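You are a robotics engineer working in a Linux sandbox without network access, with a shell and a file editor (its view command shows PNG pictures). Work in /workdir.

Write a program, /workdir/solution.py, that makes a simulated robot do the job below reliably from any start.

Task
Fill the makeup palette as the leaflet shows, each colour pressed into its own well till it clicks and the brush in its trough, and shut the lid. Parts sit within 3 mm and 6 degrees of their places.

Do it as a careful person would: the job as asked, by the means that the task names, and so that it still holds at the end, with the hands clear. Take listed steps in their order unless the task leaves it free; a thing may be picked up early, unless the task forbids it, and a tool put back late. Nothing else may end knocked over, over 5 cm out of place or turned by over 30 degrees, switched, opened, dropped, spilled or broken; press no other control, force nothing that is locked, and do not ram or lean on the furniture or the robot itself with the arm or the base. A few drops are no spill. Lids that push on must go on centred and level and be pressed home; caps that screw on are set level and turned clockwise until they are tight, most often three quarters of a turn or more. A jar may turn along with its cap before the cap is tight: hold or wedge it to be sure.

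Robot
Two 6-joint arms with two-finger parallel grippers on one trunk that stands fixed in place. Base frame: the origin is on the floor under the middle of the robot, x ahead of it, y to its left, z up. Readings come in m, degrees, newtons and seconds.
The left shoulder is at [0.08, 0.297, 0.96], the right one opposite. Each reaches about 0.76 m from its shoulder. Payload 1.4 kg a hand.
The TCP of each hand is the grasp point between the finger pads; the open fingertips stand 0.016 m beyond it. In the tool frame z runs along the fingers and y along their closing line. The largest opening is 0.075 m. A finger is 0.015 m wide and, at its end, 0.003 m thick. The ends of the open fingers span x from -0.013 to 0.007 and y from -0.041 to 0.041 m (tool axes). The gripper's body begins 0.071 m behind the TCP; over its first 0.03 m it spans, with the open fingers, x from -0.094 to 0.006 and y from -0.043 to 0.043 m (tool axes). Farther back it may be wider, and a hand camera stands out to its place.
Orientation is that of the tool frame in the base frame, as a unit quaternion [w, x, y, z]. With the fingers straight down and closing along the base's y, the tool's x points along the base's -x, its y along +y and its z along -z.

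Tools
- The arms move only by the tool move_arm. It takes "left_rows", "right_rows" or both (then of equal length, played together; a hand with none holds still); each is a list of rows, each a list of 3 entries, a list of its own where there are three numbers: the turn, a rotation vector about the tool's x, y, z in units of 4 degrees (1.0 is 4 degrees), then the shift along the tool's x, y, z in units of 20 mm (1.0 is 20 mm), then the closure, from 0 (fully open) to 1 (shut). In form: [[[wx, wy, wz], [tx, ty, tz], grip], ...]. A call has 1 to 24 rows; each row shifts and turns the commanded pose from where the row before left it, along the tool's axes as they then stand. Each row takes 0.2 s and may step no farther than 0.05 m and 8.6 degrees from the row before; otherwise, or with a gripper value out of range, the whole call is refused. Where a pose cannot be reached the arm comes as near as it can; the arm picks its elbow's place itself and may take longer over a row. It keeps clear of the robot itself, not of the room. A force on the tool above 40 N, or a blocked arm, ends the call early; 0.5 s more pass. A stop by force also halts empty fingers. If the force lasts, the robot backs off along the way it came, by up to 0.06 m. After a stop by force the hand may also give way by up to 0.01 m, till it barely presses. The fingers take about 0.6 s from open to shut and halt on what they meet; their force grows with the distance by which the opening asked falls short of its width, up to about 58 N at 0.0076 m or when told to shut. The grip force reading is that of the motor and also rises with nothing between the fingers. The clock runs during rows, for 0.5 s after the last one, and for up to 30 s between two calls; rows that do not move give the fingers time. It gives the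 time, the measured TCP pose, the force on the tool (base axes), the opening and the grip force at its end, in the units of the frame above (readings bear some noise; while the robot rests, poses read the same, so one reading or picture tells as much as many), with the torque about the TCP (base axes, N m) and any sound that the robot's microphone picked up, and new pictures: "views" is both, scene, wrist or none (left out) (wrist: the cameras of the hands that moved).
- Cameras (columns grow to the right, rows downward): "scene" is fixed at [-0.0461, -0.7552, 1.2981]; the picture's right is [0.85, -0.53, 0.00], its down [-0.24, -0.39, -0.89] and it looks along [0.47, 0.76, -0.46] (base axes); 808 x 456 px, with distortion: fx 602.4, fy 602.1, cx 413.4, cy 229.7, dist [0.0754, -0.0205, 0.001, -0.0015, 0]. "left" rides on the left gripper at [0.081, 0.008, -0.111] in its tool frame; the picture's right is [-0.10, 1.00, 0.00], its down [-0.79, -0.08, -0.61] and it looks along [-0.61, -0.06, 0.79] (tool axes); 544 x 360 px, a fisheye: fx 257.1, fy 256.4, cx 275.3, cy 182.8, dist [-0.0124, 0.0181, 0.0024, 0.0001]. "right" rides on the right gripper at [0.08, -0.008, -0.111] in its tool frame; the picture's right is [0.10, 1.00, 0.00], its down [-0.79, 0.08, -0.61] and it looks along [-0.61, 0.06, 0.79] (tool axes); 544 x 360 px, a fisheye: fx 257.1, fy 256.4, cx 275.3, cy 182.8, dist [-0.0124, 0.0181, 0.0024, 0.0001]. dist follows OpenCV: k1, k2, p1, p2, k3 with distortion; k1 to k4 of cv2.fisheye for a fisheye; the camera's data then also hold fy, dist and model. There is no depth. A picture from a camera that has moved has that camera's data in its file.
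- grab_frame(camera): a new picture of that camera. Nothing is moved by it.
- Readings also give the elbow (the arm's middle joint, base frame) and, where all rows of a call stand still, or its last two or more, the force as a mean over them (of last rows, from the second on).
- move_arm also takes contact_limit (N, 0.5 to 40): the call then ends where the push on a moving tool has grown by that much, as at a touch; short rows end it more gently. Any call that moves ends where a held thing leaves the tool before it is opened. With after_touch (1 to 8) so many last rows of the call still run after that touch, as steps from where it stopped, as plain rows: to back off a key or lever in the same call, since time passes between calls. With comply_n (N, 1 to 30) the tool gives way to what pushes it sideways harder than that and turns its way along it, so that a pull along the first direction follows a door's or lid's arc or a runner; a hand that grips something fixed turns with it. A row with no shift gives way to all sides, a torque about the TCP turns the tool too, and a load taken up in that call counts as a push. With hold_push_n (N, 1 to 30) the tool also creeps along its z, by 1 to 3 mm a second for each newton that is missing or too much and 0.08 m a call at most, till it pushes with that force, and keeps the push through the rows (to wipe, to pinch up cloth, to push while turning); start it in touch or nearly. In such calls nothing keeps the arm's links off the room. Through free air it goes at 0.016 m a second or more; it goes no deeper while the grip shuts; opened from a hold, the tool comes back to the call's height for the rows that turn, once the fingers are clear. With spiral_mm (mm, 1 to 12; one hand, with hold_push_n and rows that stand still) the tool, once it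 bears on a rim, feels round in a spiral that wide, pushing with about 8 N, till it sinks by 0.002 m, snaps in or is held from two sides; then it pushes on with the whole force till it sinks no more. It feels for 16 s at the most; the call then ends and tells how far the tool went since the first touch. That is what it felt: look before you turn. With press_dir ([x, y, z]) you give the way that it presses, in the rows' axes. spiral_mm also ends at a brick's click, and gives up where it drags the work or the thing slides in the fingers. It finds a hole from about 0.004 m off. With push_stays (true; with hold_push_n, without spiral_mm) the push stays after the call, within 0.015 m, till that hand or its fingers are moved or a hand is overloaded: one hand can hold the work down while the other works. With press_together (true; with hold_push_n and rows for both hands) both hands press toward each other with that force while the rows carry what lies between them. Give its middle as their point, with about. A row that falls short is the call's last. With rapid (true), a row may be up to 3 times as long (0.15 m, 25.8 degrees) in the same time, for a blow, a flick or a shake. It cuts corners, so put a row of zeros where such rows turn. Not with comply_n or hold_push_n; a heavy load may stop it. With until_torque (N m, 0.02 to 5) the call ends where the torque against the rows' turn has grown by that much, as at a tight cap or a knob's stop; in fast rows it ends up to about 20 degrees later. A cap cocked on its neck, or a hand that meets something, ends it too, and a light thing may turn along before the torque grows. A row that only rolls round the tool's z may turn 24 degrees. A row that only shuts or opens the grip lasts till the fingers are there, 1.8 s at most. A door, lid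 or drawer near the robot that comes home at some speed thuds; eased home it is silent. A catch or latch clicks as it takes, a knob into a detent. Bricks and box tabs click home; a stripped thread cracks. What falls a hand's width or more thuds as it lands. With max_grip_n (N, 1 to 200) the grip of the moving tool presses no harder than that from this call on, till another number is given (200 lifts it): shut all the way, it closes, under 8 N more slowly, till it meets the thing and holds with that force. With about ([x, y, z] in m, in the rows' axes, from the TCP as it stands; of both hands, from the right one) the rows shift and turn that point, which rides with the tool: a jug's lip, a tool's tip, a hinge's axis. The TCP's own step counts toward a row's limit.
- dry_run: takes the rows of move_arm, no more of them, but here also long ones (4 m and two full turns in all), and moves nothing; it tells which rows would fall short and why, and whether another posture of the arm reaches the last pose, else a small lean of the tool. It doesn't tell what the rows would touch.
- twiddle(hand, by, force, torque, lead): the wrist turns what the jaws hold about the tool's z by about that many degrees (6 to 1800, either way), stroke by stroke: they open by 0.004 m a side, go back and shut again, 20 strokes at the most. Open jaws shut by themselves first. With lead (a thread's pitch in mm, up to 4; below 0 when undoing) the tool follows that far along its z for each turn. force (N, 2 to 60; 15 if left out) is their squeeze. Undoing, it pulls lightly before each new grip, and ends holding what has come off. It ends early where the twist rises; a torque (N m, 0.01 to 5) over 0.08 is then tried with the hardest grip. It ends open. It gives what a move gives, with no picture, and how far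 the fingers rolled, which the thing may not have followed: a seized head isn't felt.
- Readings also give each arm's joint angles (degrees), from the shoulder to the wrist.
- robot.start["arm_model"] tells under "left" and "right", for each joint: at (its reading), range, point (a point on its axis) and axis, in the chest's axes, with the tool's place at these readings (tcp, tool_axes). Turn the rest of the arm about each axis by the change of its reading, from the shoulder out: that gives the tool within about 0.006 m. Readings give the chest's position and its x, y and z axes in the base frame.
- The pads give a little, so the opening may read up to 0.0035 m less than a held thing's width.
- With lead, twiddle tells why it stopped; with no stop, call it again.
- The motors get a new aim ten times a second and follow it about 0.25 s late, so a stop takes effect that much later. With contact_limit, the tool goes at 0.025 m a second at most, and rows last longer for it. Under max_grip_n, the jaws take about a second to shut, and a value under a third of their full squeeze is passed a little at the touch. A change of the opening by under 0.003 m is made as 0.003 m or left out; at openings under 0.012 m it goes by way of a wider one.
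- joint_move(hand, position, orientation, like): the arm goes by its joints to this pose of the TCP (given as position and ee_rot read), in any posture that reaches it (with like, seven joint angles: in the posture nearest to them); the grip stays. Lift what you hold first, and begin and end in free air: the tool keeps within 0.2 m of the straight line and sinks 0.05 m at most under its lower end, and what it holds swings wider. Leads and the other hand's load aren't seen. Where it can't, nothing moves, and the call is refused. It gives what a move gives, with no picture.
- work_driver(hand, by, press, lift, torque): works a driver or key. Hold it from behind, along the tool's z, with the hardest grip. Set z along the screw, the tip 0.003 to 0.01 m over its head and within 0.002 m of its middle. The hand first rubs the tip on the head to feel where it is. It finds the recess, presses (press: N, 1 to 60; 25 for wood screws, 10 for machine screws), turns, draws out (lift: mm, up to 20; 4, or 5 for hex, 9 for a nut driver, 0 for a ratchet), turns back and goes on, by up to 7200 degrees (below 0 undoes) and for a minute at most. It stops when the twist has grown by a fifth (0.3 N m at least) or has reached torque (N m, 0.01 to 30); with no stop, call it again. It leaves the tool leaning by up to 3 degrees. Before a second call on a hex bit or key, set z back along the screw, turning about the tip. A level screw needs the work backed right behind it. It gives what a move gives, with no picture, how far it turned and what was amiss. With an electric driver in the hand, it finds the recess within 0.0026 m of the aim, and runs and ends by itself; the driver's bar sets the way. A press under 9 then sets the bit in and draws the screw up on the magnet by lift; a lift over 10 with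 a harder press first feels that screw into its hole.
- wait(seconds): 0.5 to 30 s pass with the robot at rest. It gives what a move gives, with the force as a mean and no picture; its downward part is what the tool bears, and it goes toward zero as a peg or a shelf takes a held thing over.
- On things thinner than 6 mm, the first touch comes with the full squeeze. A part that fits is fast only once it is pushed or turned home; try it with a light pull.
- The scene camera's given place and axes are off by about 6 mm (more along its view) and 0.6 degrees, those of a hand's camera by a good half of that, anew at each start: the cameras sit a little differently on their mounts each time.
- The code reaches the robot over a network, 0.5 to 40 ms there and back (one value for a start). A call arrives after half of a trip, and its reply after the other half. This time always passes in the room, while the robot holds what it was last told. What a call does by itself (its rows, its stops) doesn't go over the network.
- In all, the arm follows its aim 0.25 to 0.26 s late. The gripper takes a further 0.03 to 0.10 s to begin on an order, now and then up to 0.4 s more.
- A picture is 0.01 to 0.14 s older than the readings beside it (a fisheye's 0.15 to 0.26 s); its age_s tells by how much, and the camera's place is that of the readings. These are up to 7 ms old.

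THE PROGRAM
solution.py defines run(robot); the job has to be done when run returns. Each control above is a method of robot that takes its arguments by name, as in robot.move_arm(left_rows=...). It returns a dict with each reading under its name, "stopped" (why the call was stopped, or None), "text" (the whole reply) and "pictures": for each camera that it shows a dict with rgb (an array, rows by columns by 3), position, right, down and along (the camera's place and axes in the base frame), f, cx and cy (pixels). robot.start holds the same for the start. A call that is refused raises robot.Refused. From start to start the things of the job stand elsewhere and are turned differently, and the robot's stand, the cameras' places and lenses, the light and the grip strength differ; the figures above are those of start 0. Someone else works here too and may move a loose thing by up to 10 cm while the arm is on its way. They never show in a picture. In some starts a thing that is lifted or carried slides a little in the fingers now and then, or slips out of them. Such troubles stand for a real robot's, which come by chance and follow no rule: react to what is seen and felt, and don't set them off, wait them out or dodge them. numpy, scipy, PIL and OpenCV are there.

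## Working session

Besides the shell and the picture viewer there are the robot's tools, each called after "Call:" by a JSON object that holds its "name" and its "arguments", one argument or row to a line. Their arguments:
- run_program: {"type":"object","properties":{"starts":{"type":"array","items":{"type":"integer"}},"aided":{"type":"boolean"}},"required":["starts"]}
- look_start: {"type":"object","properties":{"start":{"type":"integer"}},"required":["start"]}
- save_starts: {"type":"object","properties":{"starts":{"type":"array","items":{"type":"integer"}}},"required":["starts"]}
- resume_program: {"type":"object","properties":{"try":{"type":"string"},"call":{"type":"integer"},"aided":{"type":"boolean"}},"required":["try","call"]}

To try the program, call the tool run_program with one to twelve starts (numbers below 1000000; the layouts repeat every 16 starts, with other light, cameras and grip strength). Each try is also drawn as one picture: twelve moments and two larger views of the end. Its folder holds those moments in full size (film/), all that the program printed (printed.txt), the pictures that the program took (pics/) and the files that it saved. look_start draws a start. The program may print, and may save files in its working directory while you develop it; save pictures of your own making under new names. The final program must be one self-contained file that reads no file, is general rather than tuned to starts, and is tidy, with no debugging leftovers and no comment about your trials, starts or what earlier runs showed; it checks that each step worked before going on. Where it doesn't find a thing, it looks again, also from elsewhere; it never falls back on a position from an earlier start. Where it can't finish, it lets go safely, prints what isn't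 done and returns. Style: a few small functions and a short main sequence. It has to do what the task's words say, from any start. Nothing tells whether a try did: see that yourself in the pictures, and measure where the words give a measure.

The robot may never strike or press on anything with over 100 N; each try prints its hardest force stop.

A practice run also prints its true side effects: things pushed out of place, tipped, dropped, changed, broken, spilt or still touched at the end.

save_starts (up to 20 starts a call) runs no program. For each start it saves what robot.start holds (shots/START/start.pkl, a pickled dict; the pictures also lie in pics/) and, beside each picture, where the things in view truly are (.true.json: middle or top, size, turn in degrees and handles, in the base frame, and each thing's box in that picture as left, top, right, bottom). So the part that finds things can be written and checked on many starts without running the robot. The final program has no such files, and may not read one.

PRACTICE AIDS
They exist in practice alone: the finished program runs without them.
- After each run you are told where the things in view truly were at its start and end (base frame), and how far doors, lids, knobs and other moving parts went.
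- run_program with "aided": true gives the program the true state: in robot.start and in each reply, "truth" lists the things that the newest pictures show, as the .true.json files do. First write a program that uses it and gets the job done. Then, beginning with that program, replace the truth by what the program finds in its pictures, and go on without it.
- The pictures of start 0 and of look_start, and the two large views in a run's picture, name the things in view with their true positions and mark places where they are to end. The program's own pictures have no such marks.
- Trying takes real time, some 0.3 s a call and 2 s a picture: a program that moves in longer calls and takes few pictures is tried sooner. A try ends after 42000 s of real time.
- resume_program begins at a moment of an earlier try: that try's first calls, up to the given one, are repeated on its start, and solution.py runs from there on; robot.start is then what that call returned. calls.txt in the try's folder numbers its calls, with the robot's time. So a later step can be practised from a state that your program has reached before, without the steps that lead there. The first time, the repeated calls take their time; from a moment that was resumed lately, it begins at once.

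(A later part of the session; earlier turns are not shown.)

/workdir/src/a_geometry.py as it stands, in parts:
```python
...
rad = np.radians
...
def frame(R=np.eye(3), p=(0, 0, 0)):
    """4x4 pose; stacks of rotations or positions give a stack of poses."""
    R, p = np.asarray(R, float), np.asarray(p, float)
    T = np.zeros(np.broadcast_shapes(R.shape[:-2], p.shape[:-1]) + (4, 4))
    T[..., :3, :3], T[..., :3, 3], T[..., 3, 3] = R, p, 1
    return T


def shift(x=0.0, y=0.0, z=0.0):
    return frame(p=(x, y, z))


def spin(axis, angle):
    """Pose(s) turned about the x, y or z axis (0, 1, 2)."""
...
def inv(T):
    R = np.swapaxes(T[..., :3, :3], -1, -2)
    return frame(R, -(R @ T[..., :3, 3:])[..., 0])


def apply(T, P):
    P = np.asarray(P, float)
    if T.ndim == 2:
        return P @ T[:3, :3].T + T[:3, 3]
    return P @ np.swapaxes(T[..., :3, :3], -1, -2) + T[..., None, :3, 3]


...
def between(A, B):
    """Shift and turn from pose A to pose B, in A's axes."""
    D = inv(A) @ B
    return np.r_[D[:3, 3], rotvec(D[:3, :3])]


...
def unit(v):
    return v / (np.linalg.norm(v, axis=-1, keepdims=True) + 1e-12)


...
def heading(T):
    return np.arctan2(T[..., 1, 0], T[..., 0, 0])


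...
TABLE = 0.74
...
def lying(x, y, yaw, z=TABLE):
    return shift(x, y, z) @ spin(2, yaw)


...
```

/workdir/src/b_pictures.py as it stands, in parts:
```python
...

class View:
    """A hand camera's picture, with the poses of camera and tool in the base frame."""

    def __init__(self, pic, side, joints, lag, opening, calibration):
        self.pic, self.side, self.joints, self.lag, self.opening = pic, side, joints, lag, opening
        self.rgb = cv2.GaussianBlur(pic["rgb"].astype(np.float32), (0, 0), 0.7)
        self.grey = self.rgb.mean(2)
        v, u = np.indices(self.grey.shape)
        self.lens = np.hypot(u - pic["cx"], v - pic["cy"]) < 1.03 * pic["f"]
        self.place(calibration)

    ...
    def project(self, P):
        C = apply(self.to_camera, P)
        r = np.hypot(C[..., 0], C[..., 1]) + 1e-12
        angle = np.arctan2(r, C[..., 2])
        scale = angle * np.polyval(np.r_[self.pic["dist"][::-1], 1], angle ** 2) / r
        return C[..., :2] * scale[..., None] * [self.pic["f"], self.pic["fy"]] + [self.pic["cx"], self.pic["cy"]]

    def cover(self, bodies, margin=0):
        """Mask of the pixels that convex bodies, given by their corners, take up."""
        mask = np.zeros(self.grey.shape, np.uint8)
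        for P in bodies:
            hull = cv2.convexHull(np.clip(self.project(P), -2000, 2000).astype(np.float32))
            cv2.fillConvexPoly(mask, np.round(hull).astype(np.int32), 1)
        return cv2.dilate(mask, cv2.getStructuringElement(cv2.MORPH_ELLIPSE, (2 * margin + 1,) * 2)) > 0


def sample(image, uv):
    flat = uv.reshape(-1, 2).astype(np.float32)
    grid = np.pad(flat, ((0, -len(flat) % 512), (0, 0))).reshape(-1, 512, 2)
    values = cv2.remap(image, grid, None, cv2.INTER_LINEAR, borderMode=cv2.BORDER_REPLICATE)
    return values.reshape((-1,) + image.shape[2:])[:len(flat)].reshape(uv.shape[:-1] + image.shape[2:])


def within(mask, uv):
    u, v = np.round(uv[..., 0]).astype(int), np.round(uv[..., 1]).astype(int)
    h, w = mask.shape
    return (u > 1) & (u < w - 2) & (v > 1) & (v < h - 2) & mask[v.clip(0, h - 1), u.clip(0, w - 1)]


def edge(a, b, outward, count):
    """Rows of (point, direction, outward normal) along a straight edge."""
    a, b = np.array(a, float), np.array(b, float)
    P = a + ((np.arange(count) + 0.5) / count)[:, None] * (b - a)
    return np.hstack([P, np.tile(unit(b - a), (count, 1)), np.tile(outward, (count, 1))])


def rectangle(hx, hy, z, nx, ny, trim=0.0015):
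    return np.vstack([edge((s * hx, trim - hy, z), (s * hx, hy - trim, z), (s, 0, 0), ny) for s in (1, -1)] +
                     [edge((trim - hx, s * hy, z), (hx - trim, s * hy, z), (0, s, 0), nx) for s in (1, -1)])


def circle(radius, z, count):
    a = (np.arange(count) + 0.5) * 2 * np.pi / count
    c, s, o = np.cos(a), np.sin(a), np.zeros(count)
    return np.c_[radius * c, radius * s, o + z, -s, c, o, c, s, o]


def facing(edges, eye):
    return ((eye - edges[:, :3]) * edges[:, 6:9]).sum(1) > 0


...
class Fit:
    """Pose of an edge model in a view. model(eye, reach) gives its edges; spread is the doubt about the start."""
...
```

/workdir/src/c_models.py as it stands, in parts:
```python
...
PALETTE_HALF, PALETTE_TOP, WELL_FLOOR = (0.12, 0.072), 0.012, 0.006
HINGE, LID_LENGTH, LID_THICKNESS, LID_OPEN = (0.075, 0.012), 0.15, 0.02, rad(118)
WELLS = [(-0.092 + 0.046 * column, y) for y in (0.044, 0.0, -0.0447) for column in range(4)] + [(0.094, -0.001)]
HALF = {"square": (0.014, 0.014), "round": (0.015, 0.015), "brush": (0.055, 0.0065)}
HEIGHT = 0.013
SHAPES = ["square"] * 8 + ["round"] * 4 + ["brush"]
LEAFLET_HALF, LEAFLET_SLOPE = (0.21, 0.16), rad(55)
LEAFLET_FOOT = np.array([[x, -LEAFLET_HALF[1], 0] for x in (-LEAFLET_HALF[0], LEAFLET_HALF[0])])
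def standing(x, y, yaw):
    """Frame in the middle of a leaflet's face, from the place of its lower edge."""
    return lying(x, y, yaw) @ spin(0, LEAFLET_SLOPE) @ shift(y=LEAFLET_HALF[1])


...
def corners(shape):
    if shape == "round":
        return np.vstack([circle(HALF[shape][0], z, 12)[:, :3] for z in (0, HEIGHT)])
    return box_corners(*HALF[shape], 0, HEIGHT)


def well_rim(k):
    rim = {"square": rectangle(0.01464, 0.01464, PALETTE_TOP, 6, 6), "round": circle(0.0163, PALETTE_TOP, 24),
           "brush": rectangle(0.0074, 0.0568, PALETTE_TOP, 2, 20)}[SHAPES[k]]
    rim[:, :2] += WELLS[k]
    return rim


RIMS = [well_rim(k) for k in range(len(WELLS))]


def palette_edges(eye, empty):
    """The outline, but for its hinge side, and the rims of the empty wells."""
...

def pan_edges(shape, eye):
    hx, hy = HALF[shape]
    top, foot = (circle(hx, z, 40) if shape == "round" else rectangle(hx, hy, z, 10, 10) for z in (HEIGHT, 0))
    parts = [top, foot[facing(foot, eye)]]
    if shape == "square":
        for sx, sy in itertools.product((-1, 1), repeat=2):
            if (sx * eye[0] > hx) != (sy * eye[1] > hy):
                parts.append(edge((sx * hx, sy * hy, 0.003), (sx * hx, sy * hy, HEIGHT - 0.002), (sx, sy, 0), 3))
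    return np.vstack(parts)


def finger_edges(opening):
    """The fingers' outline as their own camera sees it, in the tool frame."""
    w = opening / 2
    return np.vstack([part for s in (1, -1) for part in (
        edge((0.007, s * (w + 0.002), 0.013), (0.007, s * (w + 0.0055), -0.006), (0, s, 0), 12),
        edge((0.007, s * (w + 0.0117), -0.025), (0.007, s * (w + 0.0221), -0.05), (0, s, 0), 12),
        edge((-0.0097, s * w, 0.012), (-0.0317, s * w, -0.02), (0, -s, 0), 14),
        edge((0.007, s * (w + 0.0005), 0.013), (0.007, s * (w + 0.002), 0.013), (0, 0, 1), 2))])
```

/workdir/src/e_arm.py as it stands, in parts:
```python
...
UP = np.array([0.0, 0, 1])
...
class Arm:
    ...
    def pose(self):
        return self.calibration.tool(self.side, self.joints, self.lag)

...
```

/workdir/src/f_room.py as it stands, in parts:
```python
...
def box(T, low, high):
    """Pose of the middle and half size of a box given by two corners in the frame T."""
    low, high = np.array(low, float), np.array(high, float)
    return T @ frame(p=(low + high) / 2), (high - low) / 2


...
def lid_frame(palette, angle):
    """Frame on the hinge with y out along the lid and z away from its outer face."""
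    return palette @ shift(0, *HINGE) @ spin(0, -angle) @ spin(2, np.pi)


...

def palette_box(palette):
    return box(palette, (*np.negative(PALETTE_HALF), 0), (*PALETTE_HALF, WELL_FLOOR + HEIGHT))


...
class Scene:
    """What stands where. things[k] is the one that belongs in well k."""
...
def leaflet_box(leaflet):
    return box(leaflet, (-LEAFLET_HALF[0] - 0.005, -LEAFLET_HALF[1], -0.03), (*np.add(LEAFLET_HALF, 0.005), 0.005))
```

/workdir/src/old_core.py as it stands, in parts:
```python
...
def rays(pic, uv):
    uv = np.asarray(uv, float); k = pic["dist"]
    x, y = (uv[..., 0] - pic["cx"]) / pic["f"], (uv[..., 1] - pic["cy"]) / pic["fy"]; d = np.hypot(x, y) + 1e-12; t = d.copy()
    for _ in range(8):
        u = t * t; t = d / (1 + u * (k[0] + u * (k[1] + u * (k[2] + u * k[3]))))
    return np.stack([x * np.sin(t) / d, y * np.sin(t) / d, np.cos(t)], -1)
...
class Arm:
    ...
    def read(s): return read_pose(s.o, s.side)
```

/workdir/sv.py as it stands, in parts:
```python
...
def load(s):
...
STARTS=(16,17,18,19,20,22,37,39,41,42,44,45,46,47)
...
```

View /workdir/v/a.png

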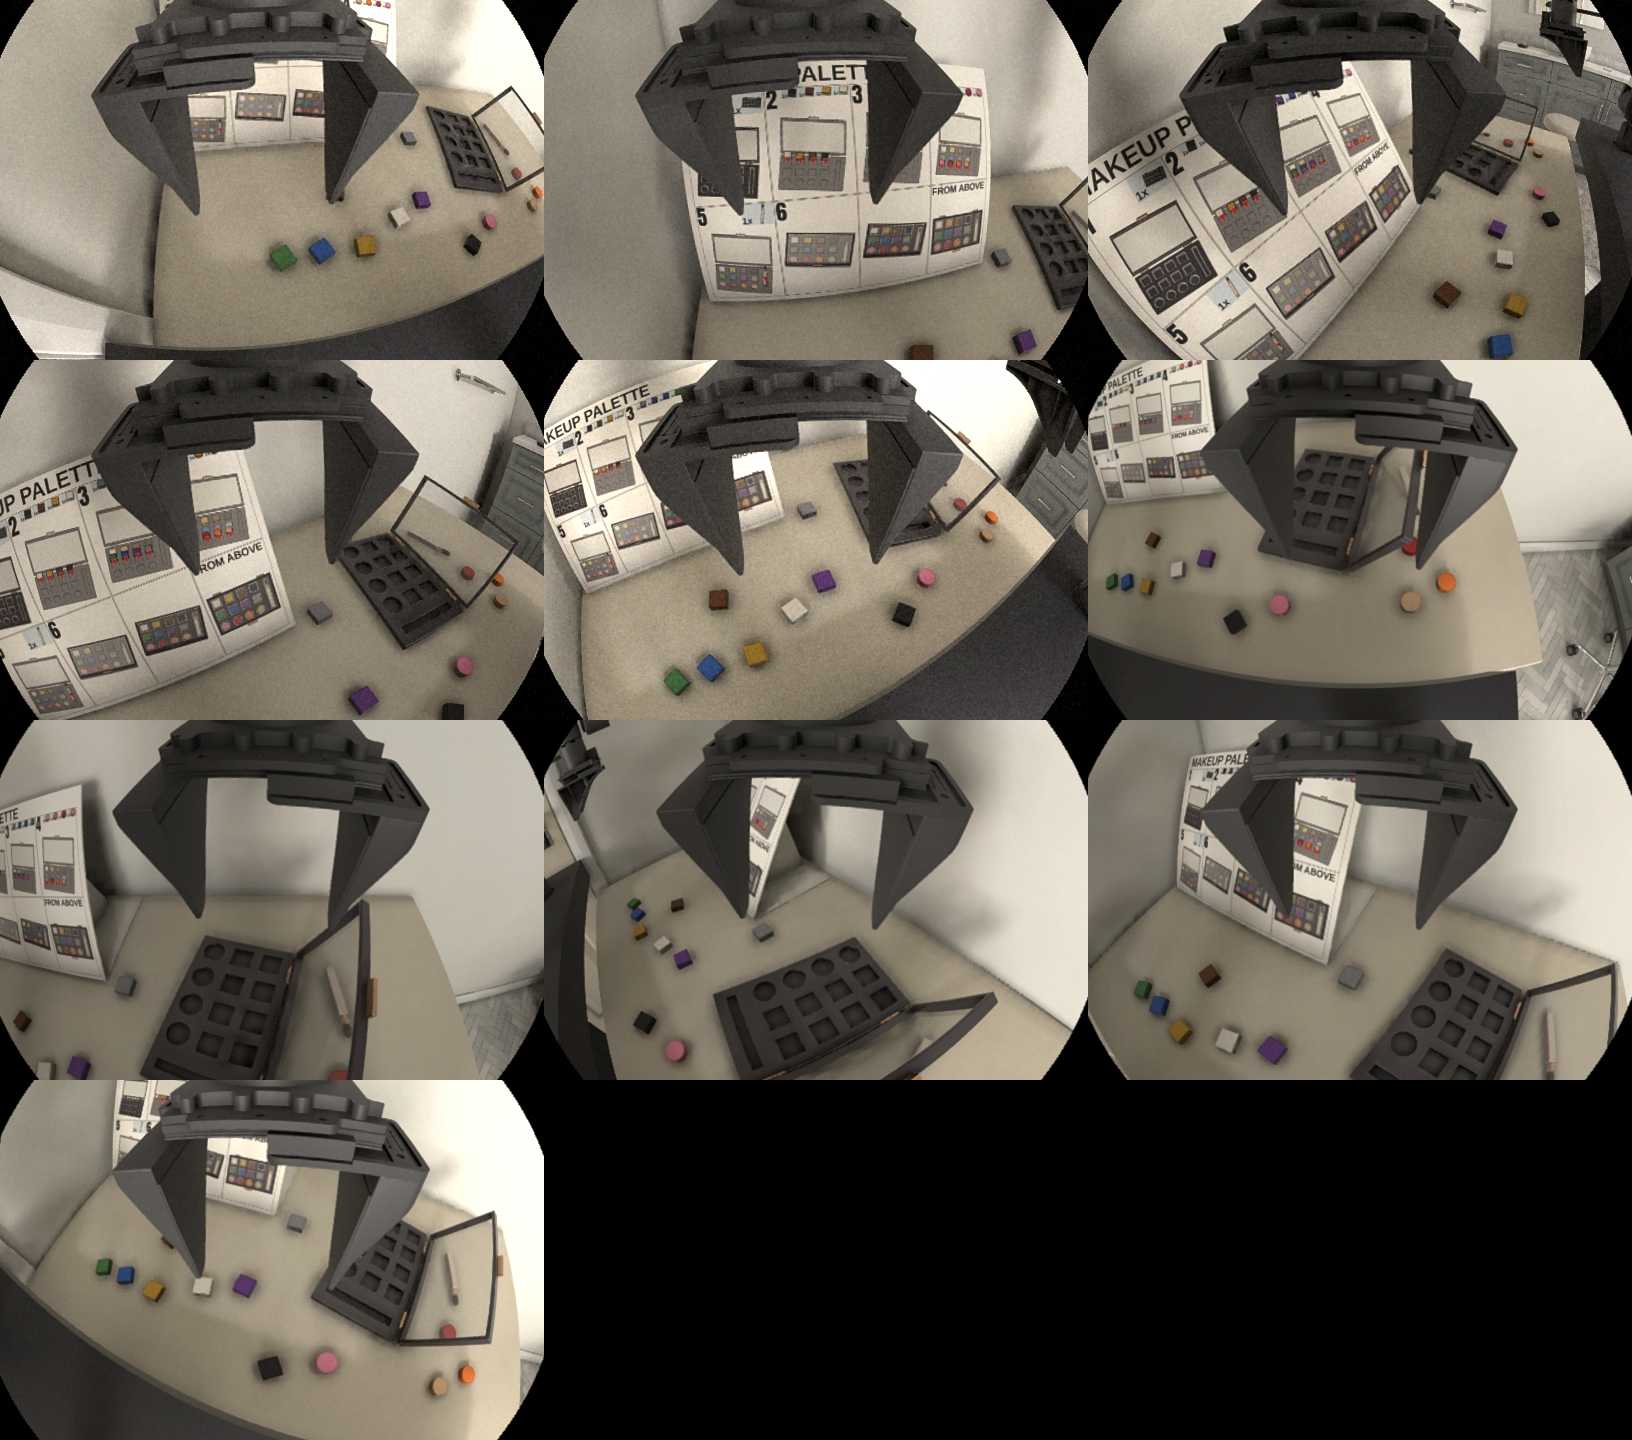

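```bash
cd /workdir; export OMP_NUM_THREADS=1 OPENBLAS_NUM_THREADS=1; cat > t2.py <<'E'
from sv import *
from scipy.optimize import minimize
# photo-consistency between views for slope & offset
for s in (16,17,18,20,41,42,47):
    cal,V,TR=pickle.load(open(f'/tmp/sv{s}.pkl','rb'))
    t=[t for t in TR if 'leaflet' in t['name']][0];T=lying(*t['centre'][:2],rad(t['yaw']))
    y,x=np.mgrid[.28:.02:-.003,-.19:.19:.003];G=np.stack([x,y,0*x],-1)
    def cost(p):
        P=apply(T@shift(y=p[0])@spin(2,p[2]*3)@spin(0,p[1]*3),G);I=[]
        for v in V:
            uv=v.project(P);m=within(v.open,uv)
            if m.mean()>.15:
                g=cv2.GaussianBlur(np.log(sample(v.grey,uv)+10),(0,0),1);g=g-cv2.GaussianBlur(g,(0,0),8);I.append((g,cv2.erode(m.astype(np.uint8),np.ones((7,7)))>0))
        c=[];w=[]
        for (a,m),(b,n) in itertools.combinations(I,2):
            k=m&n
            if k.sum()>500: c.append(np.corrcoef(a[k],b[k])[0,1]);w.append(k.sum())
        return -np.average(c,weights=w)
    x0=np.array([-.0965,rad(62)/3,0]);r=minimize(cost,x0,method='Nelder-Mead',options=dict(initial_simplex=np.vstack([x0,x0+np.eye(3)*.01]),xatol=3e-4,fatol=1e-3))
    print(s,'%.4f %.1f %.1f'%(r.x[0],np.degrees(r.x[1]*3),np.degrees(r.x[2]*3)),'%.2f'%r.fun)
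E
python3 t2.py
```

```text
16 -0.0883 60.5 -1.8 -0.87
17 -0.1008 60.5 0.7 -0.88
18 -0.0914 60.7 -0.8 -0.92
20 -0.0987 60.1 0.4 -0.87
41 -0.0860 61.0 -1.4 -0.87
42 -0.0920 60.7 0.6 -0.92
47 -0.0849 60.6 -0.2 -0.90
```

```bash
cd /workdir; export OMP_NUM_THREADS=1 OPENBLAS_NUM_THREADS=1; sed -i 's/LEAFLET_HALF, LEAFLET_SLOPE = (0.21, 0.16), rad(55)/LEAFLET_HALF, LEAFLET_SLOPE = (0.21, 0.15), rad(60.5)/' src/c_models.py; cat > t2.py <<'E'
from sv import *
y,x=np.mgrid[.16:-.16:-.0004,-.225:.225:.0004];G=np.stack([x,y,0*x],-1)
acc=0;W=0;ref=None;items=[]
for s,o,a in ((17,-.1008,.7),(18,-.0914,-.8),(20,-.0987,.4),(41,-.086,-1.4),(42,-.092,.6),(16,-.0883,-1.8),(47,-.0849,-.2)):
    cal,V,TR=pickle.load(open(f'/tmp/sv{s}.pkl','rb'))
    t=[t for t in TR if 'leaflet' in t['name']][0];T=lying(*t['centre'][:2],rad(t['yaw']));L=standing(*apply(T,(0,o,0))[:2],heading(T)+rad(a))
    P=apply(L,G);A=0;w=0
    for v in V:
        uv=v.project(P);m=cv2.erode(within(v.open,uv).astype(np.uint8),np.ones((21,21)))>0
        if m.mean()>.15:
            I=sample(v.pic['rgb'].astype(np.float32),uv);I=I/np.percentile(I[m],75,axis=0)
            k=m*(.3/np.linalg.norm(P-v.eye,axis=-1))**6*np.abs(unit(P-v.eye)@L[:3,2])**3;A=A+I*k[...,None];w=w+k
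    I=(A/(w[...,None]+1e-9)).astype(np.float32);I[w==0]=1
    if ref is None: ref=I
    M=np.eye(2,3,dtype=np.float32)
    try: _,M=cv2.findTransformECC(cv2.GaussianBlur(ref.mean(2),(0,0),5),cv2.GaussianBlur(I.mean(2),(0,0),5),M,cv2.MOTION_AFFINE,(3,60,1e-4),None,1)
    except Exception as e: print(e)
    print(s,M.ravel());f=lambda a:cv2.warpAffine(a.astype(np.float32),M,a.shape[1::-1],flags=cv2.INTER_LINEAR|cv2.WARP_INVERSE_MAP)
    acc=acc+f(I)*f(w)[...,None];W=W+f(w)
I=acc/(W[...,None]+1e-9);np.save('/tmp/leaf.npy',I);im=np.clip(I[:,:,::-1]*225,0,255).astype(np.uint8).copy()
for X in np.arange(-.2,.21,.05):
    c=int((X+.225)/.0004);cv2.line(im,(c,0),(c,14),(0,0,255));cv2.putText(im,'%.2f'%X,(c,24),0,.4,(0,0,255))
for Y in np.arange(-.15,.16,.05):
    c=int((.16-Y)/.0004);cv2.line(im,(0,c),(14,c),(0,0,255));cv2.putText(im,'%.2f'%Y,(0,c),0,.4,(0,0,255))
cv2.imwrite('v/a.png',im)
E
python3 t2.py
```

```text
17 [ 1.  0. -0. -0.  1. -0.]
18 [  1.02   0.01 -23.68  -0.     1.02  -3.53]
20 [ 1.01 -0.01 14.13  0.01  1.01 -3.03]
41 [ 1.02  0.01 -2.44  0.    1.02 -5.75]
42 [  1.03   0.01 -52.34  -0.01   1.02  -2.81]
16 [  1.03   0.02 -40.86  -0.02   1.02   5.28]
47 [  1.03   0.02 -44.24  -0.01   1.02   0.8 ]
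```

View /workdir/v/a.png

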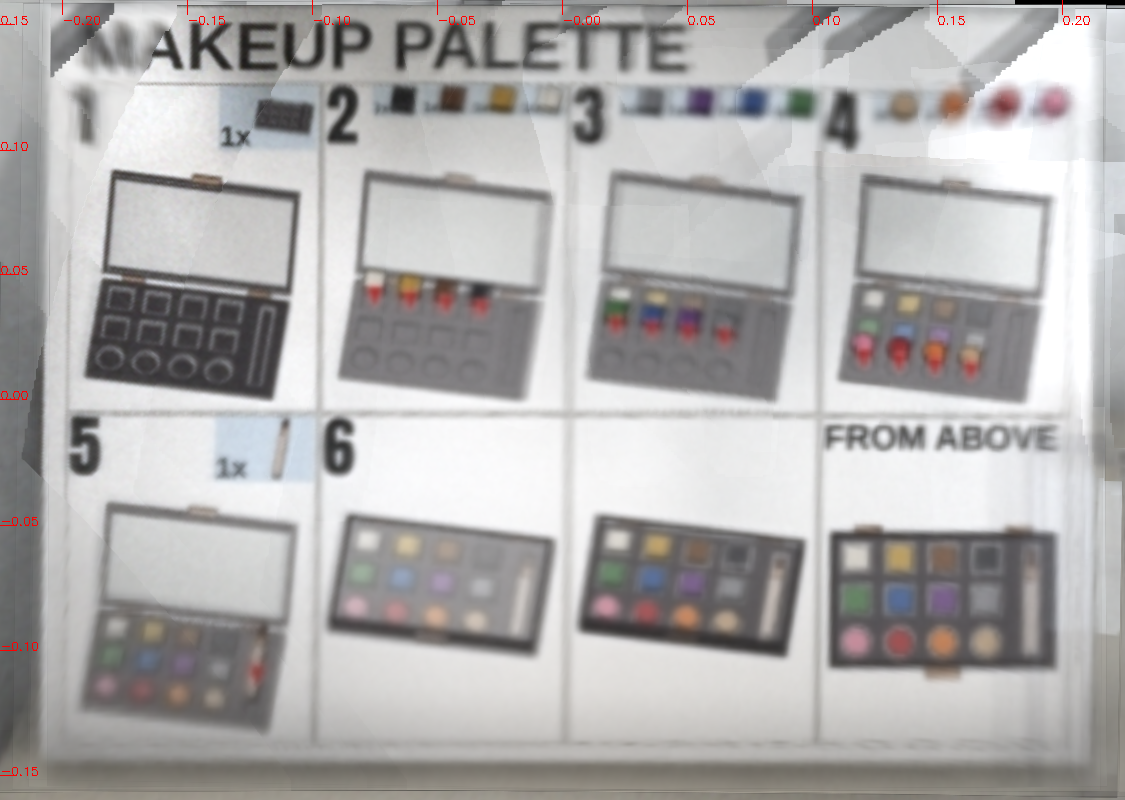

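```bash
cd /workdir; export OMP_NUM_THREADS=1 OPENBLAS_NUM_THREADS=1
cat > src/i_leaflet.py <<'E'
# ---------------------------------------------------------------- reading the leaflet

# The palettes printed on it, each as middle and two half sides; the last is the view from above.
PRINTS = np.array([[(x, y), (0.0376, -0.0044), (0.0034, 0.0204)] for x, y in
                   ((-0.1526, 0.023), (-0.0524, 0.023), (0.0478, 0.023), (0.148, 0.023), (-0.1546, -0.1104))] +
                  [[(x, -0.076), (0.042, -0.0052), (0.004, 0.0236)] for x in (-0.0506, 0.0494)] +
                  [[(0.15, -0.082), (0.0454, 0), (0, 0.0272)]])


def printed(points):
    """Points given in half sides of a palette, on each of the printed ones."""
    P = np.insert(np.asarray(points, float), 0, 1, axis=-1) @ PRINTS
    return np.insert(P, 2, 0, axis=-1)


PRINT_EDGES = np.array([np.vstack([edge(a, b, np.cross(b - a, UP), 8) for a, b in zip(P, np.roll(P, -1, 0))])
                        for P in printed([(-1, -1), (1, -1), (1, 1), (-1, 1)])])
PRINTED_WELLS = printed(np.divide(WELLS[:12], PALETTE_HALF))[-1]


def print_contrast(view, poses):
    """How much darker than the paper around them the printed palettes are, for each pose of the leaflet."""
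    points = printed([(-0.6, 0), (0, 0), (0.6, 0), (-1.25, 0), (1.25, 0), (-0.5, -1.55), (0.5, -1.55), (0, 1.7)])
    uv = view.project(apply(poses, points.reshape(-1, 3))).reshape(len(poses), len(PRINTS), -1, 2)
    grey = sample(cv2.GaussianBlur(view.grey, (0, 0), 2), uv)
    contrast = 1 - grey[..., :3].max(-1) / (np.sort(grey[..., 3:])[..., :2].mean(-1) + 5)
    return (contrast.clip(-0.1, 0.3) * within(view.open, uv).all(-1)).sum(1)


def fit_leaflet(view, start, prints, spread, reaches):
    return Fit(view, view.grey, view.open, lambda eye, reach: prints.reshape(-1, 9), start, spread, reaches)


def locate_leaflet(views):
    poses = np.array([standing(x, y, rad(yaw)) for x in np.arange(0.4, 0.8, 0.016)
                      for y in np.arange(-0.4, 0.45, 0.02) for yaw in range(-114, -65, 8)])
    start = poses[sum(print_contrast(view, poses) for view in views).argmax()]
    fits = [fit_leaflet(view, start, PRINT_EDGES, [0.015] * 3 + [0.02, 0.06, 0.04], (12, 8, 5, 3, 2)) for view in views]
    DEBUG[:] = fits
    fits = [fit for fit in fits if fit.quality > 0.6 and fit.matched.sum() > 50]
    if fits:
        places = [(*apply(fit.pose, LEAFLET_FOOT).mean(0)[:2], heading(fit.pose)) for fit in fits]
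        return standing(*np.median(places, 0))


def read_leaflet(view, leaflet):
    """Size in pixels and colours of the pans in the view from above; size 0 if they can't all be seen."""
    whole = fit_leaflet(view, leaflet, PRINT_EDGES, [0.01] * 3 + [0.02, 0.04, 0.03], (12, 8, 5, 3))
    fit = fit_leaflet(view, whole.pose, PRINT_EDGES[-1], [0.002] * 3 + [0.005] * 3, (3, 2))
    uv = view.project(apply(fit.pose, PRINTED_WELLS[:, None] + circle(0.0016, 0, 6)[:, :3]))
    if fit.matched.sum() < 22 or not within(view.open, uv).all():
        return 0, None
    size = np.linalg.norm(uv[:, :3] - uv[:, 3:], axis=-1).min() * HALF["square"][0] / 0.0042
    paper = sample(view.rgb, view.project(apply(fit.pose, printed([(-0.5, -1.5), (0.5, -1.5)])[-1]))).mean(0)
    return size, sample(view.rgb, uv).mean(1) / paper
E
cat > t2.py <<'E'
from sv import *
ims=[]
for s in STARTS:
    cal,V,TR=pickle.load(open(f'/tmp/sv{s}.pkl','rb'));t0=time.time()
    t=[t for t in TR if 'leaflet' in t['name']]
    L=locate_leaflet(V)
    if L is None: print(s,'none',[('%.2f/%d'%(f.quality,f.matched.sum())) for f in DEBUG]);continue
    e=None
    if t: t=t[0];T=lying(*t['centre'][:2],rad(t['yaw']));e=between(standing(*apply(T,(0,-.092,0))[:2],heading(T)),L)*[1000,1000,1000,57,57,57]
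    R=[read_leaflet(v,L) for v in V];size,c=max(R,key=lambda r:r[0])
    print(s,e if e is None else e.round(0),*[('%.2f/%d'%(f.quality,f.matched.sum())) for f in DEBUG if f.seen.sum()>40],'|',*['%.1f'%r[0] for r in R if r[0]],'%.0fs'%(time.time()-t0))
    if size: ims.append(cv2.resize(np.clip(c[None,:,::-1]*230,0,255).astype(np.uint8),None,fx=30,fy=20,interpolation=0))
cv2.imwrite('v/a.png',np.vstack(ims))
E
python3 t2.py
```

```text
16 [ 7. -2.  4. -0. -1. -0.] 0.85/182 0.84/187 0.81/138 0.87/206 0.93/216 0.91/233 0.94/167 0.86/56 | 5.6 5.4 8.3 3.3 3.2 1s
17 [ 3. -4.  8. -0. -0. -0.] 0.90/197 0.87/207 0.86/151 0.89/211 0.84/197 0.85/213 0.82/173 0.90/57 | 5.3 6.3 8.2 3.5 4.7 1s
18 [ 6. -4.  8.  0. -1. -1.] 0.86/192 0.74/166 0.80/163 0.85/206 0.92/194 0.89/206 0.92/153 0.80/59 | 5.6 5.5 8.1 3.3 3.1 1s
19 [ 0. -2.  3. -0. -1. -0.] 0.86/190 0.87/179 0.84/147 0.88/207 0.97/225 0.92/232 0.94/189 1.00/45 | 5.5 5.8 8.1 3.4 3.3 1s
20 [11. -5.  9.  0. -1. -0.] 0.87/187 0.85/208 0.84/135 0.88/211 0.88/198 0.86/221 0.85/148 | 5.4 6.3 8.2 3.3 1s
22 [ 1. -6. 11.  0. -1. -0.] 0.88/147 0.88/184 0.86/117 0.87/201 0.96/217 0.97/249 0.89/103 | 8.1 3.3 1s
37 [ 6. -7. 13. -0.  0.  0.] 0.96/124 0.87/138 0.89/152 0.86/150 0.93/212 0.89/218 1.00/65 | 5.7 5.8 3.1 2.6 1s
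39 [ 8. -3.  6.  0. -1. -1.] 0.97/69 0.89/134 0.86/135 0.89/110 0.95/162 0.95/223 0.88/61 1.00/61 | 3.9 3.4 4.8 1s
41 [11.  1. -1.  0. -1. -1.] 0.90/193 0.84/184 0.88/173 0.87/133 0.85/178 0.88/137 0.82/115 | 4.8 3.9 7.1 3.5 1s
42 [-8. -3.  5.  0.  1.  0.] 0.92/181 0.91/183 0.90/164 0.83/131 0.96/228 0.92/166 0.91/106 | 5.4 4.5 7.2 3.0 1s
44 [ 8.  3. -6.  0. -1. -1.] 0.84/131 0.91/163 0.89/150 0.91/153 0.94/216 0.87/223 0.95/39 | 6.2 3.3 2.9 1s
45 [-3. -7. 12. -0.  0.  0.] 0.98/124 0.90/142 0.87/146 0.83/131 0.96/206 0.88/226 | 3.3 4.2 1s
46 [-5. -3.  5.  0.  0.  0.] 0.99/118 0.91/167 0.86/161 0.82/122 0.95/158 0.91/224 1.00/82 0.97/64 | 3.7 3.1 4.9 1s
47 [ 1. -1.  1.  0.  0.  0.] 0.87/167 0.89/141 0.87/139 0.86/166 0.97/227 0.94/150 0.82/61 | 6.6 3.3 3.3 1s
```

View /workdir/v/a.png

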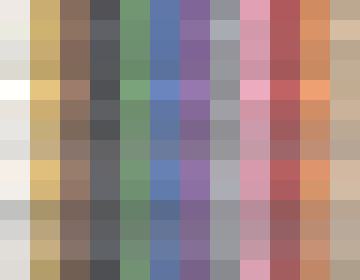

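```bash
cd /workdir; export OMP_NUM_THREADS=1 OPENBLAS_NUM_THREADS=1; cat > t2.py <<'E'
from sv import *
ims=[]
for s in STARTS:
    cal,V,TR=pickle.load(open(f'/tmp/sv{s}.pkl','rb'))
    b=[t for t in TR if 'brush' in t['name']][0];B=lying(*b['centre'][:2],rad(b['yaw']))
    ok=[v for v in V if within(v.open,v.project(apply(B,corners('brush')))).all()];ok.sort(key=lambda v:np.linalg.norm(v.eye-B[:3,3]))
    row=[]
    for v in (ok+[V[0]]*2)[:2]:
        y,x=np.mgrid[.04:-.04:-.0008,-.08:.08:.0008];P=apply(B,np.stack([x,y,0*x+.009],-1));a=sample(v.pic['rgb'].astype(np.float32),v.project(P))[:,:,::-1]
        row.append(np.clip(a*170/np.median(a),0,255).astype(np.uint8))
    im=np.hstack(row);cv2.putText(im,f'{s} {len(ok)}',(2,12),0,.45,(0,0,255));ims.append(im)
ims.append(ims[0]*0)
cv2.imwrite('v/a.png',np.vstack([np.hstack(ims[i:i+3]) for i in range(0,15,3)]))
E
python3 t2.py
```

```text
(no output)
```

View /workdir/v/a.png

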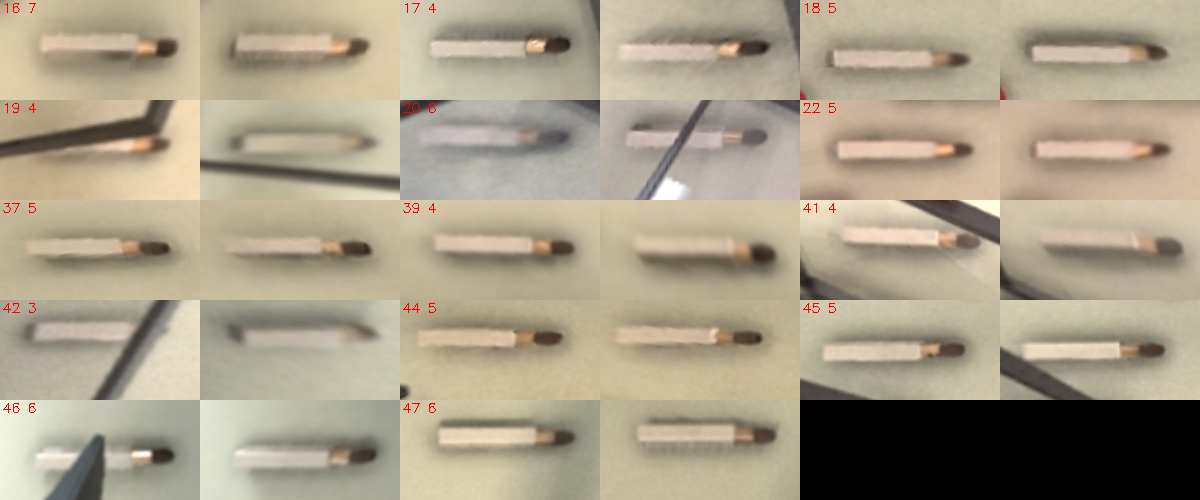

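```bash
cd /workdir; export OMP_NUM_THREADS=1 OPENBLAS_NUM_THREADS=1; ls runs | tr '\n' ' '; cat > t2.py <<'E'
from sv import *
ims=[]
for r in ('016_start16','014_start16'):
    d=pickle.load(open(f'runs/{r}/log.pkl','rb'));E=[e for e in d['log'] if e['o'].get('pictures')]
    print(len(E),[(i,round(e['o'][e['side']+'_opening'],3),round(e['o'][e['side']+'_position'][2],3)) for i,e in enumerate(E)])
    if r[:3]=='016':
        for i in (5,6,7,8,27,28,29,30):
            e=E[i];a=e['o']['pictures'][e['side']]['rgb'][:,:,::-1].astype(np.float32);a=np.clip(a*170/np.percentile(a,80),0,255).astype(np.uint8)
            ims.append(cv2.resize(np.rot90(a,2)[110:290,170:370],None,fx=2,fy=2,interpolation=cv2.INTER_CUBIC))
cv2.imwrite('v/a.png',np.vstack([np.hstack(ims[i:i+4]) for i in range(0,8,4)]))
E
python3 t2.py
```

```text
002_start7 003_start0 004_start16 004_start17 004_start18 004_start19 004_start20 004_start21 004_start22 004_start23 005_start16 006_start20 007_start20 008_start16 009_start16 010_start16 011_start16 012_start16 013_start16 014_start16 015_start16 016_start16 017_start16 018_start17 019_start37 019_start39 019_start41 019_start42 019_start44 019_start45 019_start46 019_start47 63 [(0, 0.075, 0.969), (1, 0.075, 0.927), (2, 0.075, 0.896), (3, 0.075, 0.845), (4, 0.075, 0.841), (5, 0.05, 0.835), (6, 0.029, 0.763), (7, 0.029, 0.8), (8, 0.029, 0.77), (9, 0.029, 0.77), (10, 0.029, 0.77), (11, 0.029, 0.772), (12, 0.029, 0.8), (13, 0.029, 0.77), (14, 0.029, 0.77), (15, 0.029, 0.77), (16, 0.029, 0.77), (17, 0.029, 0.798), (18, 0.029, 0.77), (19, 0.029, 0.77), (20, 0.029, 0.77), (21, 0.029, 0.77), (22, 0.029, 0.798), (23, 0.029, 0.77), (24, 0.0, 0.799), (25, 0.0, 0.813), (26, 0.04, 0.834), (27, 0.012, 0.762), (28, 0.012, 0.794), (29, 0.012, 0.77), (30, 0.012, 0.769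), (31, 0.012, 0.769), (32, 0.012, 0.769), (33, 0.012, 0.796), (34, 0.012, 0.77), (35, 0.012, 0.77), (36, 0.012, 0.769), (37, 0.012, 0.769), (38, 0.012, 0.795), (39, 0.012, 0.77), (40, 0.012, 0.77), (41, 0.012, 0.769), (42, 0.012, 0.77), (43, 0.012, 0.796), (44, 0.013, 0.773), (45, 0.0, 0.802), (46, 0.0, 0.819), (47, 0.0, 0.848), (48, 0.0, 0.861), (49, 0.0, 0.887), (50, 0.0, 0.889), (51, 0.0, 0.876), (52, 0.0, 0.849), (53, 0.0, 0.813), (54, 0.0, 0.792), (55, 0.0, 0.765), (56, 0.0, 0.765), (57, 0.0, 0.764), (58, 0.0, 0.763), (59, 0.0, 0.763), (60, 0.0, 0.762), (61, 0.0, 0.76), (62, 0.0, 0.862)]
65 [(0, 0.075, 0.969), (1, 0.075, 0.929), (2, 0.075, 0.897), (3, 0.075, 0.848), (4, 0.075, 0.839), (5, 0.05, 0.837), (6, 0.0, 0.767), (7, 0.05, 0.836), (8, 0.027, 0.765), (9, 0.027, 0.796), (10, 0.027, 0.797), (11, 0.027, 0.772), (12, 0.027, 0.773), (13, 0.027, 0.773), (14, 0.027, 0.777), (15, 0.027, 0.772), (16, 0.027, 0.772), (17, 0.027, 0.772), (18, 0.027, 0.772), (19, 0.027, 0.772), (20, 0.027, 0.772), (21, 0.027, 0.772), (22, 0.027, 0.776), (23, 0.027, 0.799), (24, 0.027, 0.771), (25, 0.027, 0.772), (26, 0.027, 0.775), (27, 0.027, 0.777), (28, 0.027, 0.771), (29, 0.027, 0.771), (30, 0.027, 0.771), (31, 0.027, 0.776), (32, 0.027, 0.771), (33, 0.027, 0.777), (34, 0.027, 0.774), (35, 0.027, 0.771), (36, 0.05, 0.837), (37, 0.027, 0.762), (38, 0.027, 0.795), (39, 0.027, 0.791), (40, 0.027, 0.773), (41, 0.027, 0.773), (42, 0.027, 0.773), (43, 0.027, 0.775), (44, 0.027, 0.773), (45, 0.027, 0.773), (46, 0.027, 0.773), (47, 0.027, 0.776), (48, 0.027, 0.773), (49, 0.027, 0.773), (50, 0.027, 0.773), (51, 0.027, 0.775), (52, 0.027, 0.795), (53, 0.027, 0.773), (54, 0.027, 0.773), (55, 0.027, 0.773), (56, 0.027, 0.773), (57, 0.027, 0.773), (58, 0.027, 0.773), (59, 0.027, 0.774), (60, 0.027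, 0.774), (61, 0.027, 0.773), (62, 0.027, 0.773), (63, 0.027, 0.776), (64, 0.027, 0.774)]
```

View /workdir/v/a.png

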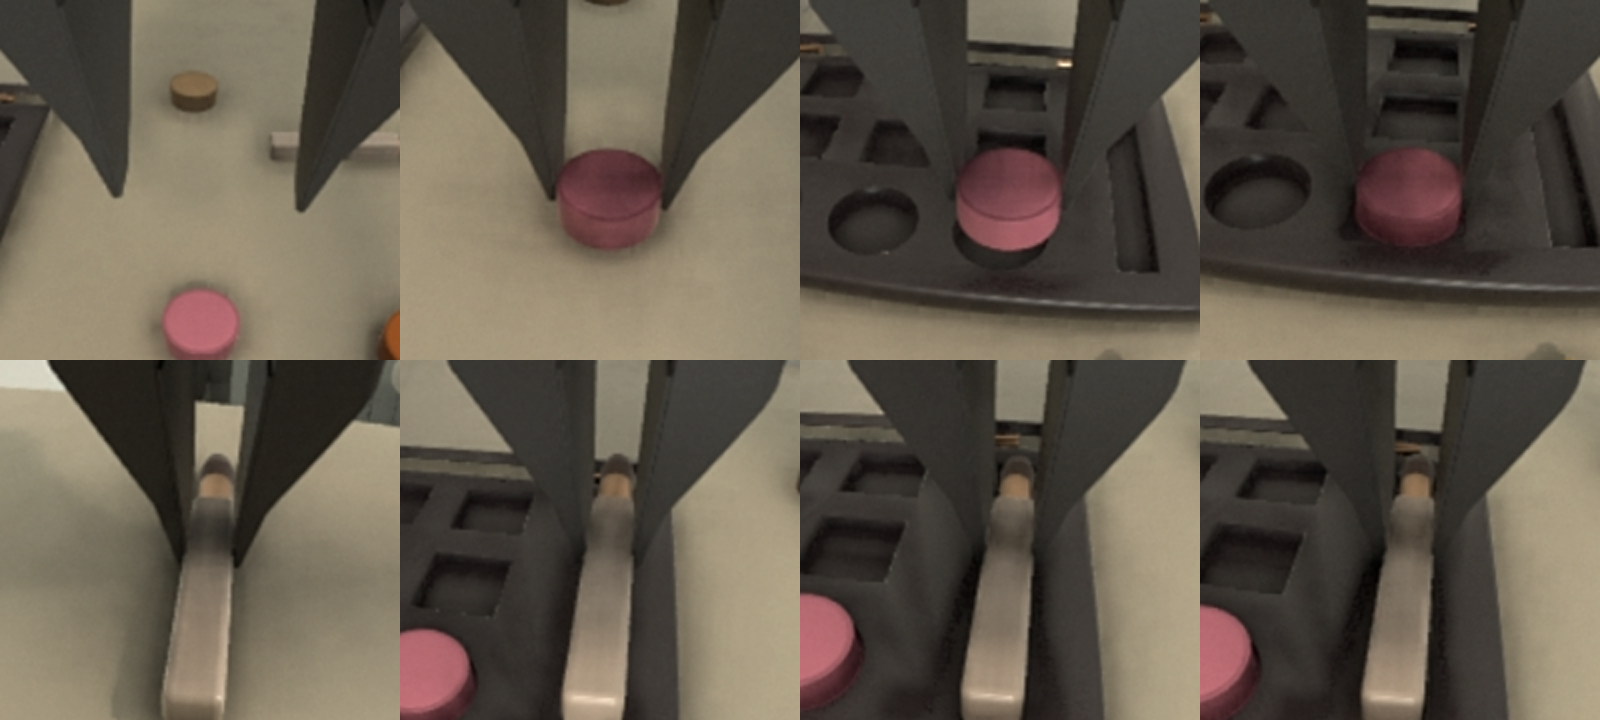

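```bash
cd /workdir; export OMP_NUM_THREADS=1 OPENBLAS_NUM_THREADS=1; python3 - <<'E'
import re
s=open('src/c_models.py').read()
a=s.index('def pan_edges');b=s.index('def finger_edges')
s=s[:a]+'''def thing_edges(shape, eye, inner=True):
    """A thing's silhouette, and with inner the edges between its top and the sides in view."""
    (hx, hy), middle = HALF[shape], np.zeros(9)
    if shape == "brush":
        hx, middle[0] = HANDLE / 2, HANDLE / 2 - hx
    counts, eye = (16, 3) if shape == "brush" else (8, 8), eye - middle[:3]
    top, foot = (circle(hx, z, 32) if shape == "round" else rectangle(hx, hy, z, *counts) for z in (HEIGHT, 0))
    parts = [top[inner | ~facing(top, eye)], foot[facing(foot, eye)]]
    for sx, sy in itertools.product((-1, 1), repeat=2):
        if shape != "round" and (sx * eye[0] > hx) != (sy * eye[1] > hy):
            parts.append(edge((sx * hx, sy * hy, 0.003), (sx * hx, sy * hy, HEIGHT - 0.002), (sx, sy, 0), 2))
    return np.vstack([part + middle for part in parts] + [BRISTLES] * (shape == "brush"))


'''+s[b:]
s=s.replace('HEIGHT = 0.013\n','HEIGHT, HANDLE = 0.013, 0.077\n')
s=s.replace('''RIMS = [well_rim(k) for k in range(len(WELLS))]
''','''RIMS = [well_rim(k) for k in range(len(WELLS))]
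BRISTLES = np.vstack([edge((0.036, s * 0.0053, 0.0065), (0.05, s * 0.0048, 0.0065), (0, s, 0), 4) for s in (1, -1)] +
                     [edge((0.0555, -0.001, 0.0065), (0.0555, 0.001, 0.0065), (1, 0, 0), 2)])
''')
open('src/c_models.py','w').write(s)

s=open('src/b_pictures.py').read()
s=s.replace('''        v, u = np.indices(self.grey.shape)
        self.lens = np.hypot(u - pic["cx"], v - pic["cy"]) < 1.03 * pic["f"]
''','''        self.rays = pixel_rays(pic)
        self.lens = self.rays[..., 2] > np.cos(1.02)
''')
s=s.replace('''class View:''','''def bent(pic, angle):
    """Distance from the middle of a fisheye's picture, in focal lengths, of a ray at this angle."""
    return angle * np.polyval(np.r_[pic["dist"][::-1], 1], angle ** 2)


def pixel_rays(pic):
    v, u = np.indices(pic["rgb"].shape[:2])
    flat = np.stack([(u - pic["cx"]) / pic["f"], (v - pic["cy"]) / pic["fy"]], -1)
    angles = np.linspace(0, 1.5, 50)
    angle = np.interp(np.linalg.norm(flat, axis=-1, keepdims=True), bent(pic, angles), angles)
    return np.concatenate([unit(flat) * np.sin(angle), np.cos(angle)], -1).astype(np.float32)


def blocked(eye, rays, boxes, reach=np.inf):
    """Which rays from the eye meet one of the boxes within reach times their length."""
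    hit = np.zeros(rays.shape[:-1], bool)
    for T, half in boxes:
        start, way = (eye - T[:3, 3]) @ T[:3, :3], 1 / (rays @ T[:3, :3] + 1e-12)
        enter, leave = (-start * way - half * np.abs(way)).max(-1), (-start * way + half * np.abs(way)).min(-1)
        hit |= (enter < leave) & (leave > 0) & (enter < reach)
    return hit


class View:''')
s=s.replace('''        angle = np.arctan2(r, C[..., 2])
        scale = angle * np.polyval(np.r_[self.pic["dist"][::-1], 1], angle ** 2) / r
''','''        scale = bent(self.pic, np.arctan2(r, C[..., 2])) / r
''')
s=s.replace('''    def cover(self''','''    def clear_of(self, boxes):
        """Mask of the pixels that show neither the hand nor any of the boxes."""
        return self.open & ~blocked(self.eye, self.rays @ self.camera[:3, :3].T, boxes)

    def cover(self''')
open('src/b_pictures.py','w').write(s)

s=open('src/f_room.py').read()
s=s.replace('''def palette_box(''','''def lid_bars(palette, angle):
    """The frame around the lid's clear pane."""
    T = lid_frame(palette, angle)
    return [box(T, (x - 0.008, 0, -0.001), (x + 0.008, LID_LENGTH, 0.016)) for x in (-0.115, 0.115)] + \\
        [box(T, (-0.12, y - 0.009, -0.001), (0.12, y + 0.009, 0.016)) for y in (0.007, LID_LENGTH - 0.008)]


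def palette_box(''')
open('src/f_room.py','w').write(s)
E
cat > src/j_things.py <<'E'
# ---------------------------------------------------------------- finding the pans and the brush

YAWS = {"square": rad(np.arange(0, 90, 10)), "round": [0], "brush": rad(np.arange(0, 360, 6))}
LEVEL = [0.005, 0.005, 0.0015, 0.015, 0.015, 0.15]


def table_mask(view, scene):
    palette = box(scene.palette, (-0.122, -0.074, 0), (0.122, 0.078, PALETTE_TOP))
    return view.clear_of([palette, leaflet_box(scene.leaflet), *lid_bars(scene.palette, scene.lid)])


def contrast_between(a, b):
    """Difference of two colours, in which a change of hue counts more than shade does."""
    d = np.log((a + 10) / (b + 10))
    return np.linalg.norm(d - 0.6 * d.mean(-1, keepdims=True), axis=-1)


def blobs(view, mask, *area):
    """Points that stand out from the table around them, the clearest first."""
    top = Map(view, TABLE + 0.009, 0.003, mask, *area)
    weight = top.valid = top.valid & (np.linalg.norm(top.points - view.eye, axis=-1) < 0.55)

    def mean(weight, radius):
        total, share = (cv2.GaussianBlur(a.astype(np.float32), (0, 0), radius / top.step)
                        for a in (top.rgb * weight[..., None], weight))
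        return total / (share[..., None] + 1e-6)
    for _ in range(2):
        table = mean(weight, 0.025)
        weight = top.valid / (1 + (contrast_between(top.rgb, table) / 0.06) ** 4)
    score = contrast_between(mean(top.valid, 0.005), table) * top.valid
    peaks = (score > 0.05) & (score == cv2.dilate(score, np.ones((9, 9))))
    return top.points[peaks][np.argsort(-score[peaks])][:40]


def silhouette_score(view, mask, shape, poses):
    """How well the picture's edges run along the thing's silhouette, for poses that are turned alike."""
    edges = thing_edges(shape, apply(inv(poses[0]), view.eye), inner=False)
    inner, outer = (view.project(apply(poses, edges[:, :3] + d * edges[:, 6:] + [0, 0, d] * (edges[:, 2:3] - 0.0065) / 0.009))
                    for d in (-0.0016, 0.0016))
    seen = within(mask, inner) & within(mask, outer)
    step = np.sqrt(np.minimum(contrast_between(sample(view.rgb, inner), sample(view.rgb, outer)), 0.5))
    return (step * seen).sum(1) / np.maximum(seen.sum(1), 0.7 * len(edges))


def scan(view, mask, shape, point):
    """The pose near a blob in which a thing fits best. The brush's blob is its dark end."""
    steps = np.arange(-0.009, 0.01, 0.003)
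    shifts = frame(p=[(point[0] + x, point[1] + y, TABLE) for x in steps for y in steps])
    best = (-1, None)
    for yaw in YAWS[shape]:
        poses = shifts @ spin(2, yaw) @ shift(-0.043 * (shape == "brush"))
        score = silhouette_score(view, mask, shape, poses)
        best = max(best, (score.max(), poses[score.argmax()]), key=lambda pair: pair[0])
    return best[1]


def fit_thing(view, mask, shape, start, spread=LEVEL, reaches=(4, 3, 2)):
    """A Fit with the thing's shape, its colour against the table's, and a score for how sure it is."""
    fit = Fit(view, view.rgb, mask, lambda eye, reach: thing_edges(shape, eye), start, spread, reaches)

    def colour(points):
        uv = view.project(apply(fit.pose, points))
        seen = within(mask, uv)
        return np.median(sample(view.rgb, uv[seen]), 0) + 3 if seen.mean() > 0.25 else np.full(3, np.nan)
    table = colour(circle(HALF[shape][0] + 0.022, 0, 24)[:, :3])
    fit.shape, fit.colour = shape, colour(circle(0.006, HEIGHT, 8)[:, :3]) / table
    fit.score = silhouette_score(view, mask, shape, fit.pose[None])[0]
    return fit
E
cat > t2.py <<'E'
from sv import *
out=[]
for s in map(int,sys.argv[1:]):
    cal,V,TR=pickle.load(open(f'/tmp/sv{s}.pkl','rb'));t0=time.time()
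    S=Scene(cal);S.leaflet=locate_leaflet(V)
    T=[t for t in TR if 'pan' in t['name'] or 'brush' in t['name']];C=np.array([t['centre'][:2] for t in T]);n=0
    for vi,v in enumerate(V):
        m=table_mask(v,S)
        for p in blobs(v,m):
            n+=1
            for sh in ('square','round','brush'):
                f=fit_thing(v,m,sh,scan(v,m,sh,p));d=np.linalg.norm(C-f.pose[:2,3],axis=1);t=T[d.argmin()]
                out.append((s,vi,n,sh,f.score,f.quality,f.seen.mean(),f.colour,d.min(),{'eye':'square','blu':'round','pal':'brush'}[t['name'][:3]],d.argmin(),np.linalg.norm(v.eye-f.pose[:3,3]),f.pose,t['yaw']))
    print(s,n,len(T),'%.0fs'%(time.time()-t0))
pickle.dump(out,open(f'/tmp/o{sys.argv[1]}.pkl','wb'))
E
python3 sv.py >/dev/null; (python3 t2.py 16 17 18 19 20 22 37 & python3 t2.py 39 41 42 44 45 46 47; wait)
```

```text
16 291 13 24s
17 261 16 21s
18 280 13 22s
19 310 13 25s
20 258 13 20s
22 293 13 23s
37 362 13 28s
39 381 13 30s
41 313 13 25s
42 307 13 25s
44 364 13 28s
45 366 13 29s
46 371 13 29s
47 351 13 27s
```

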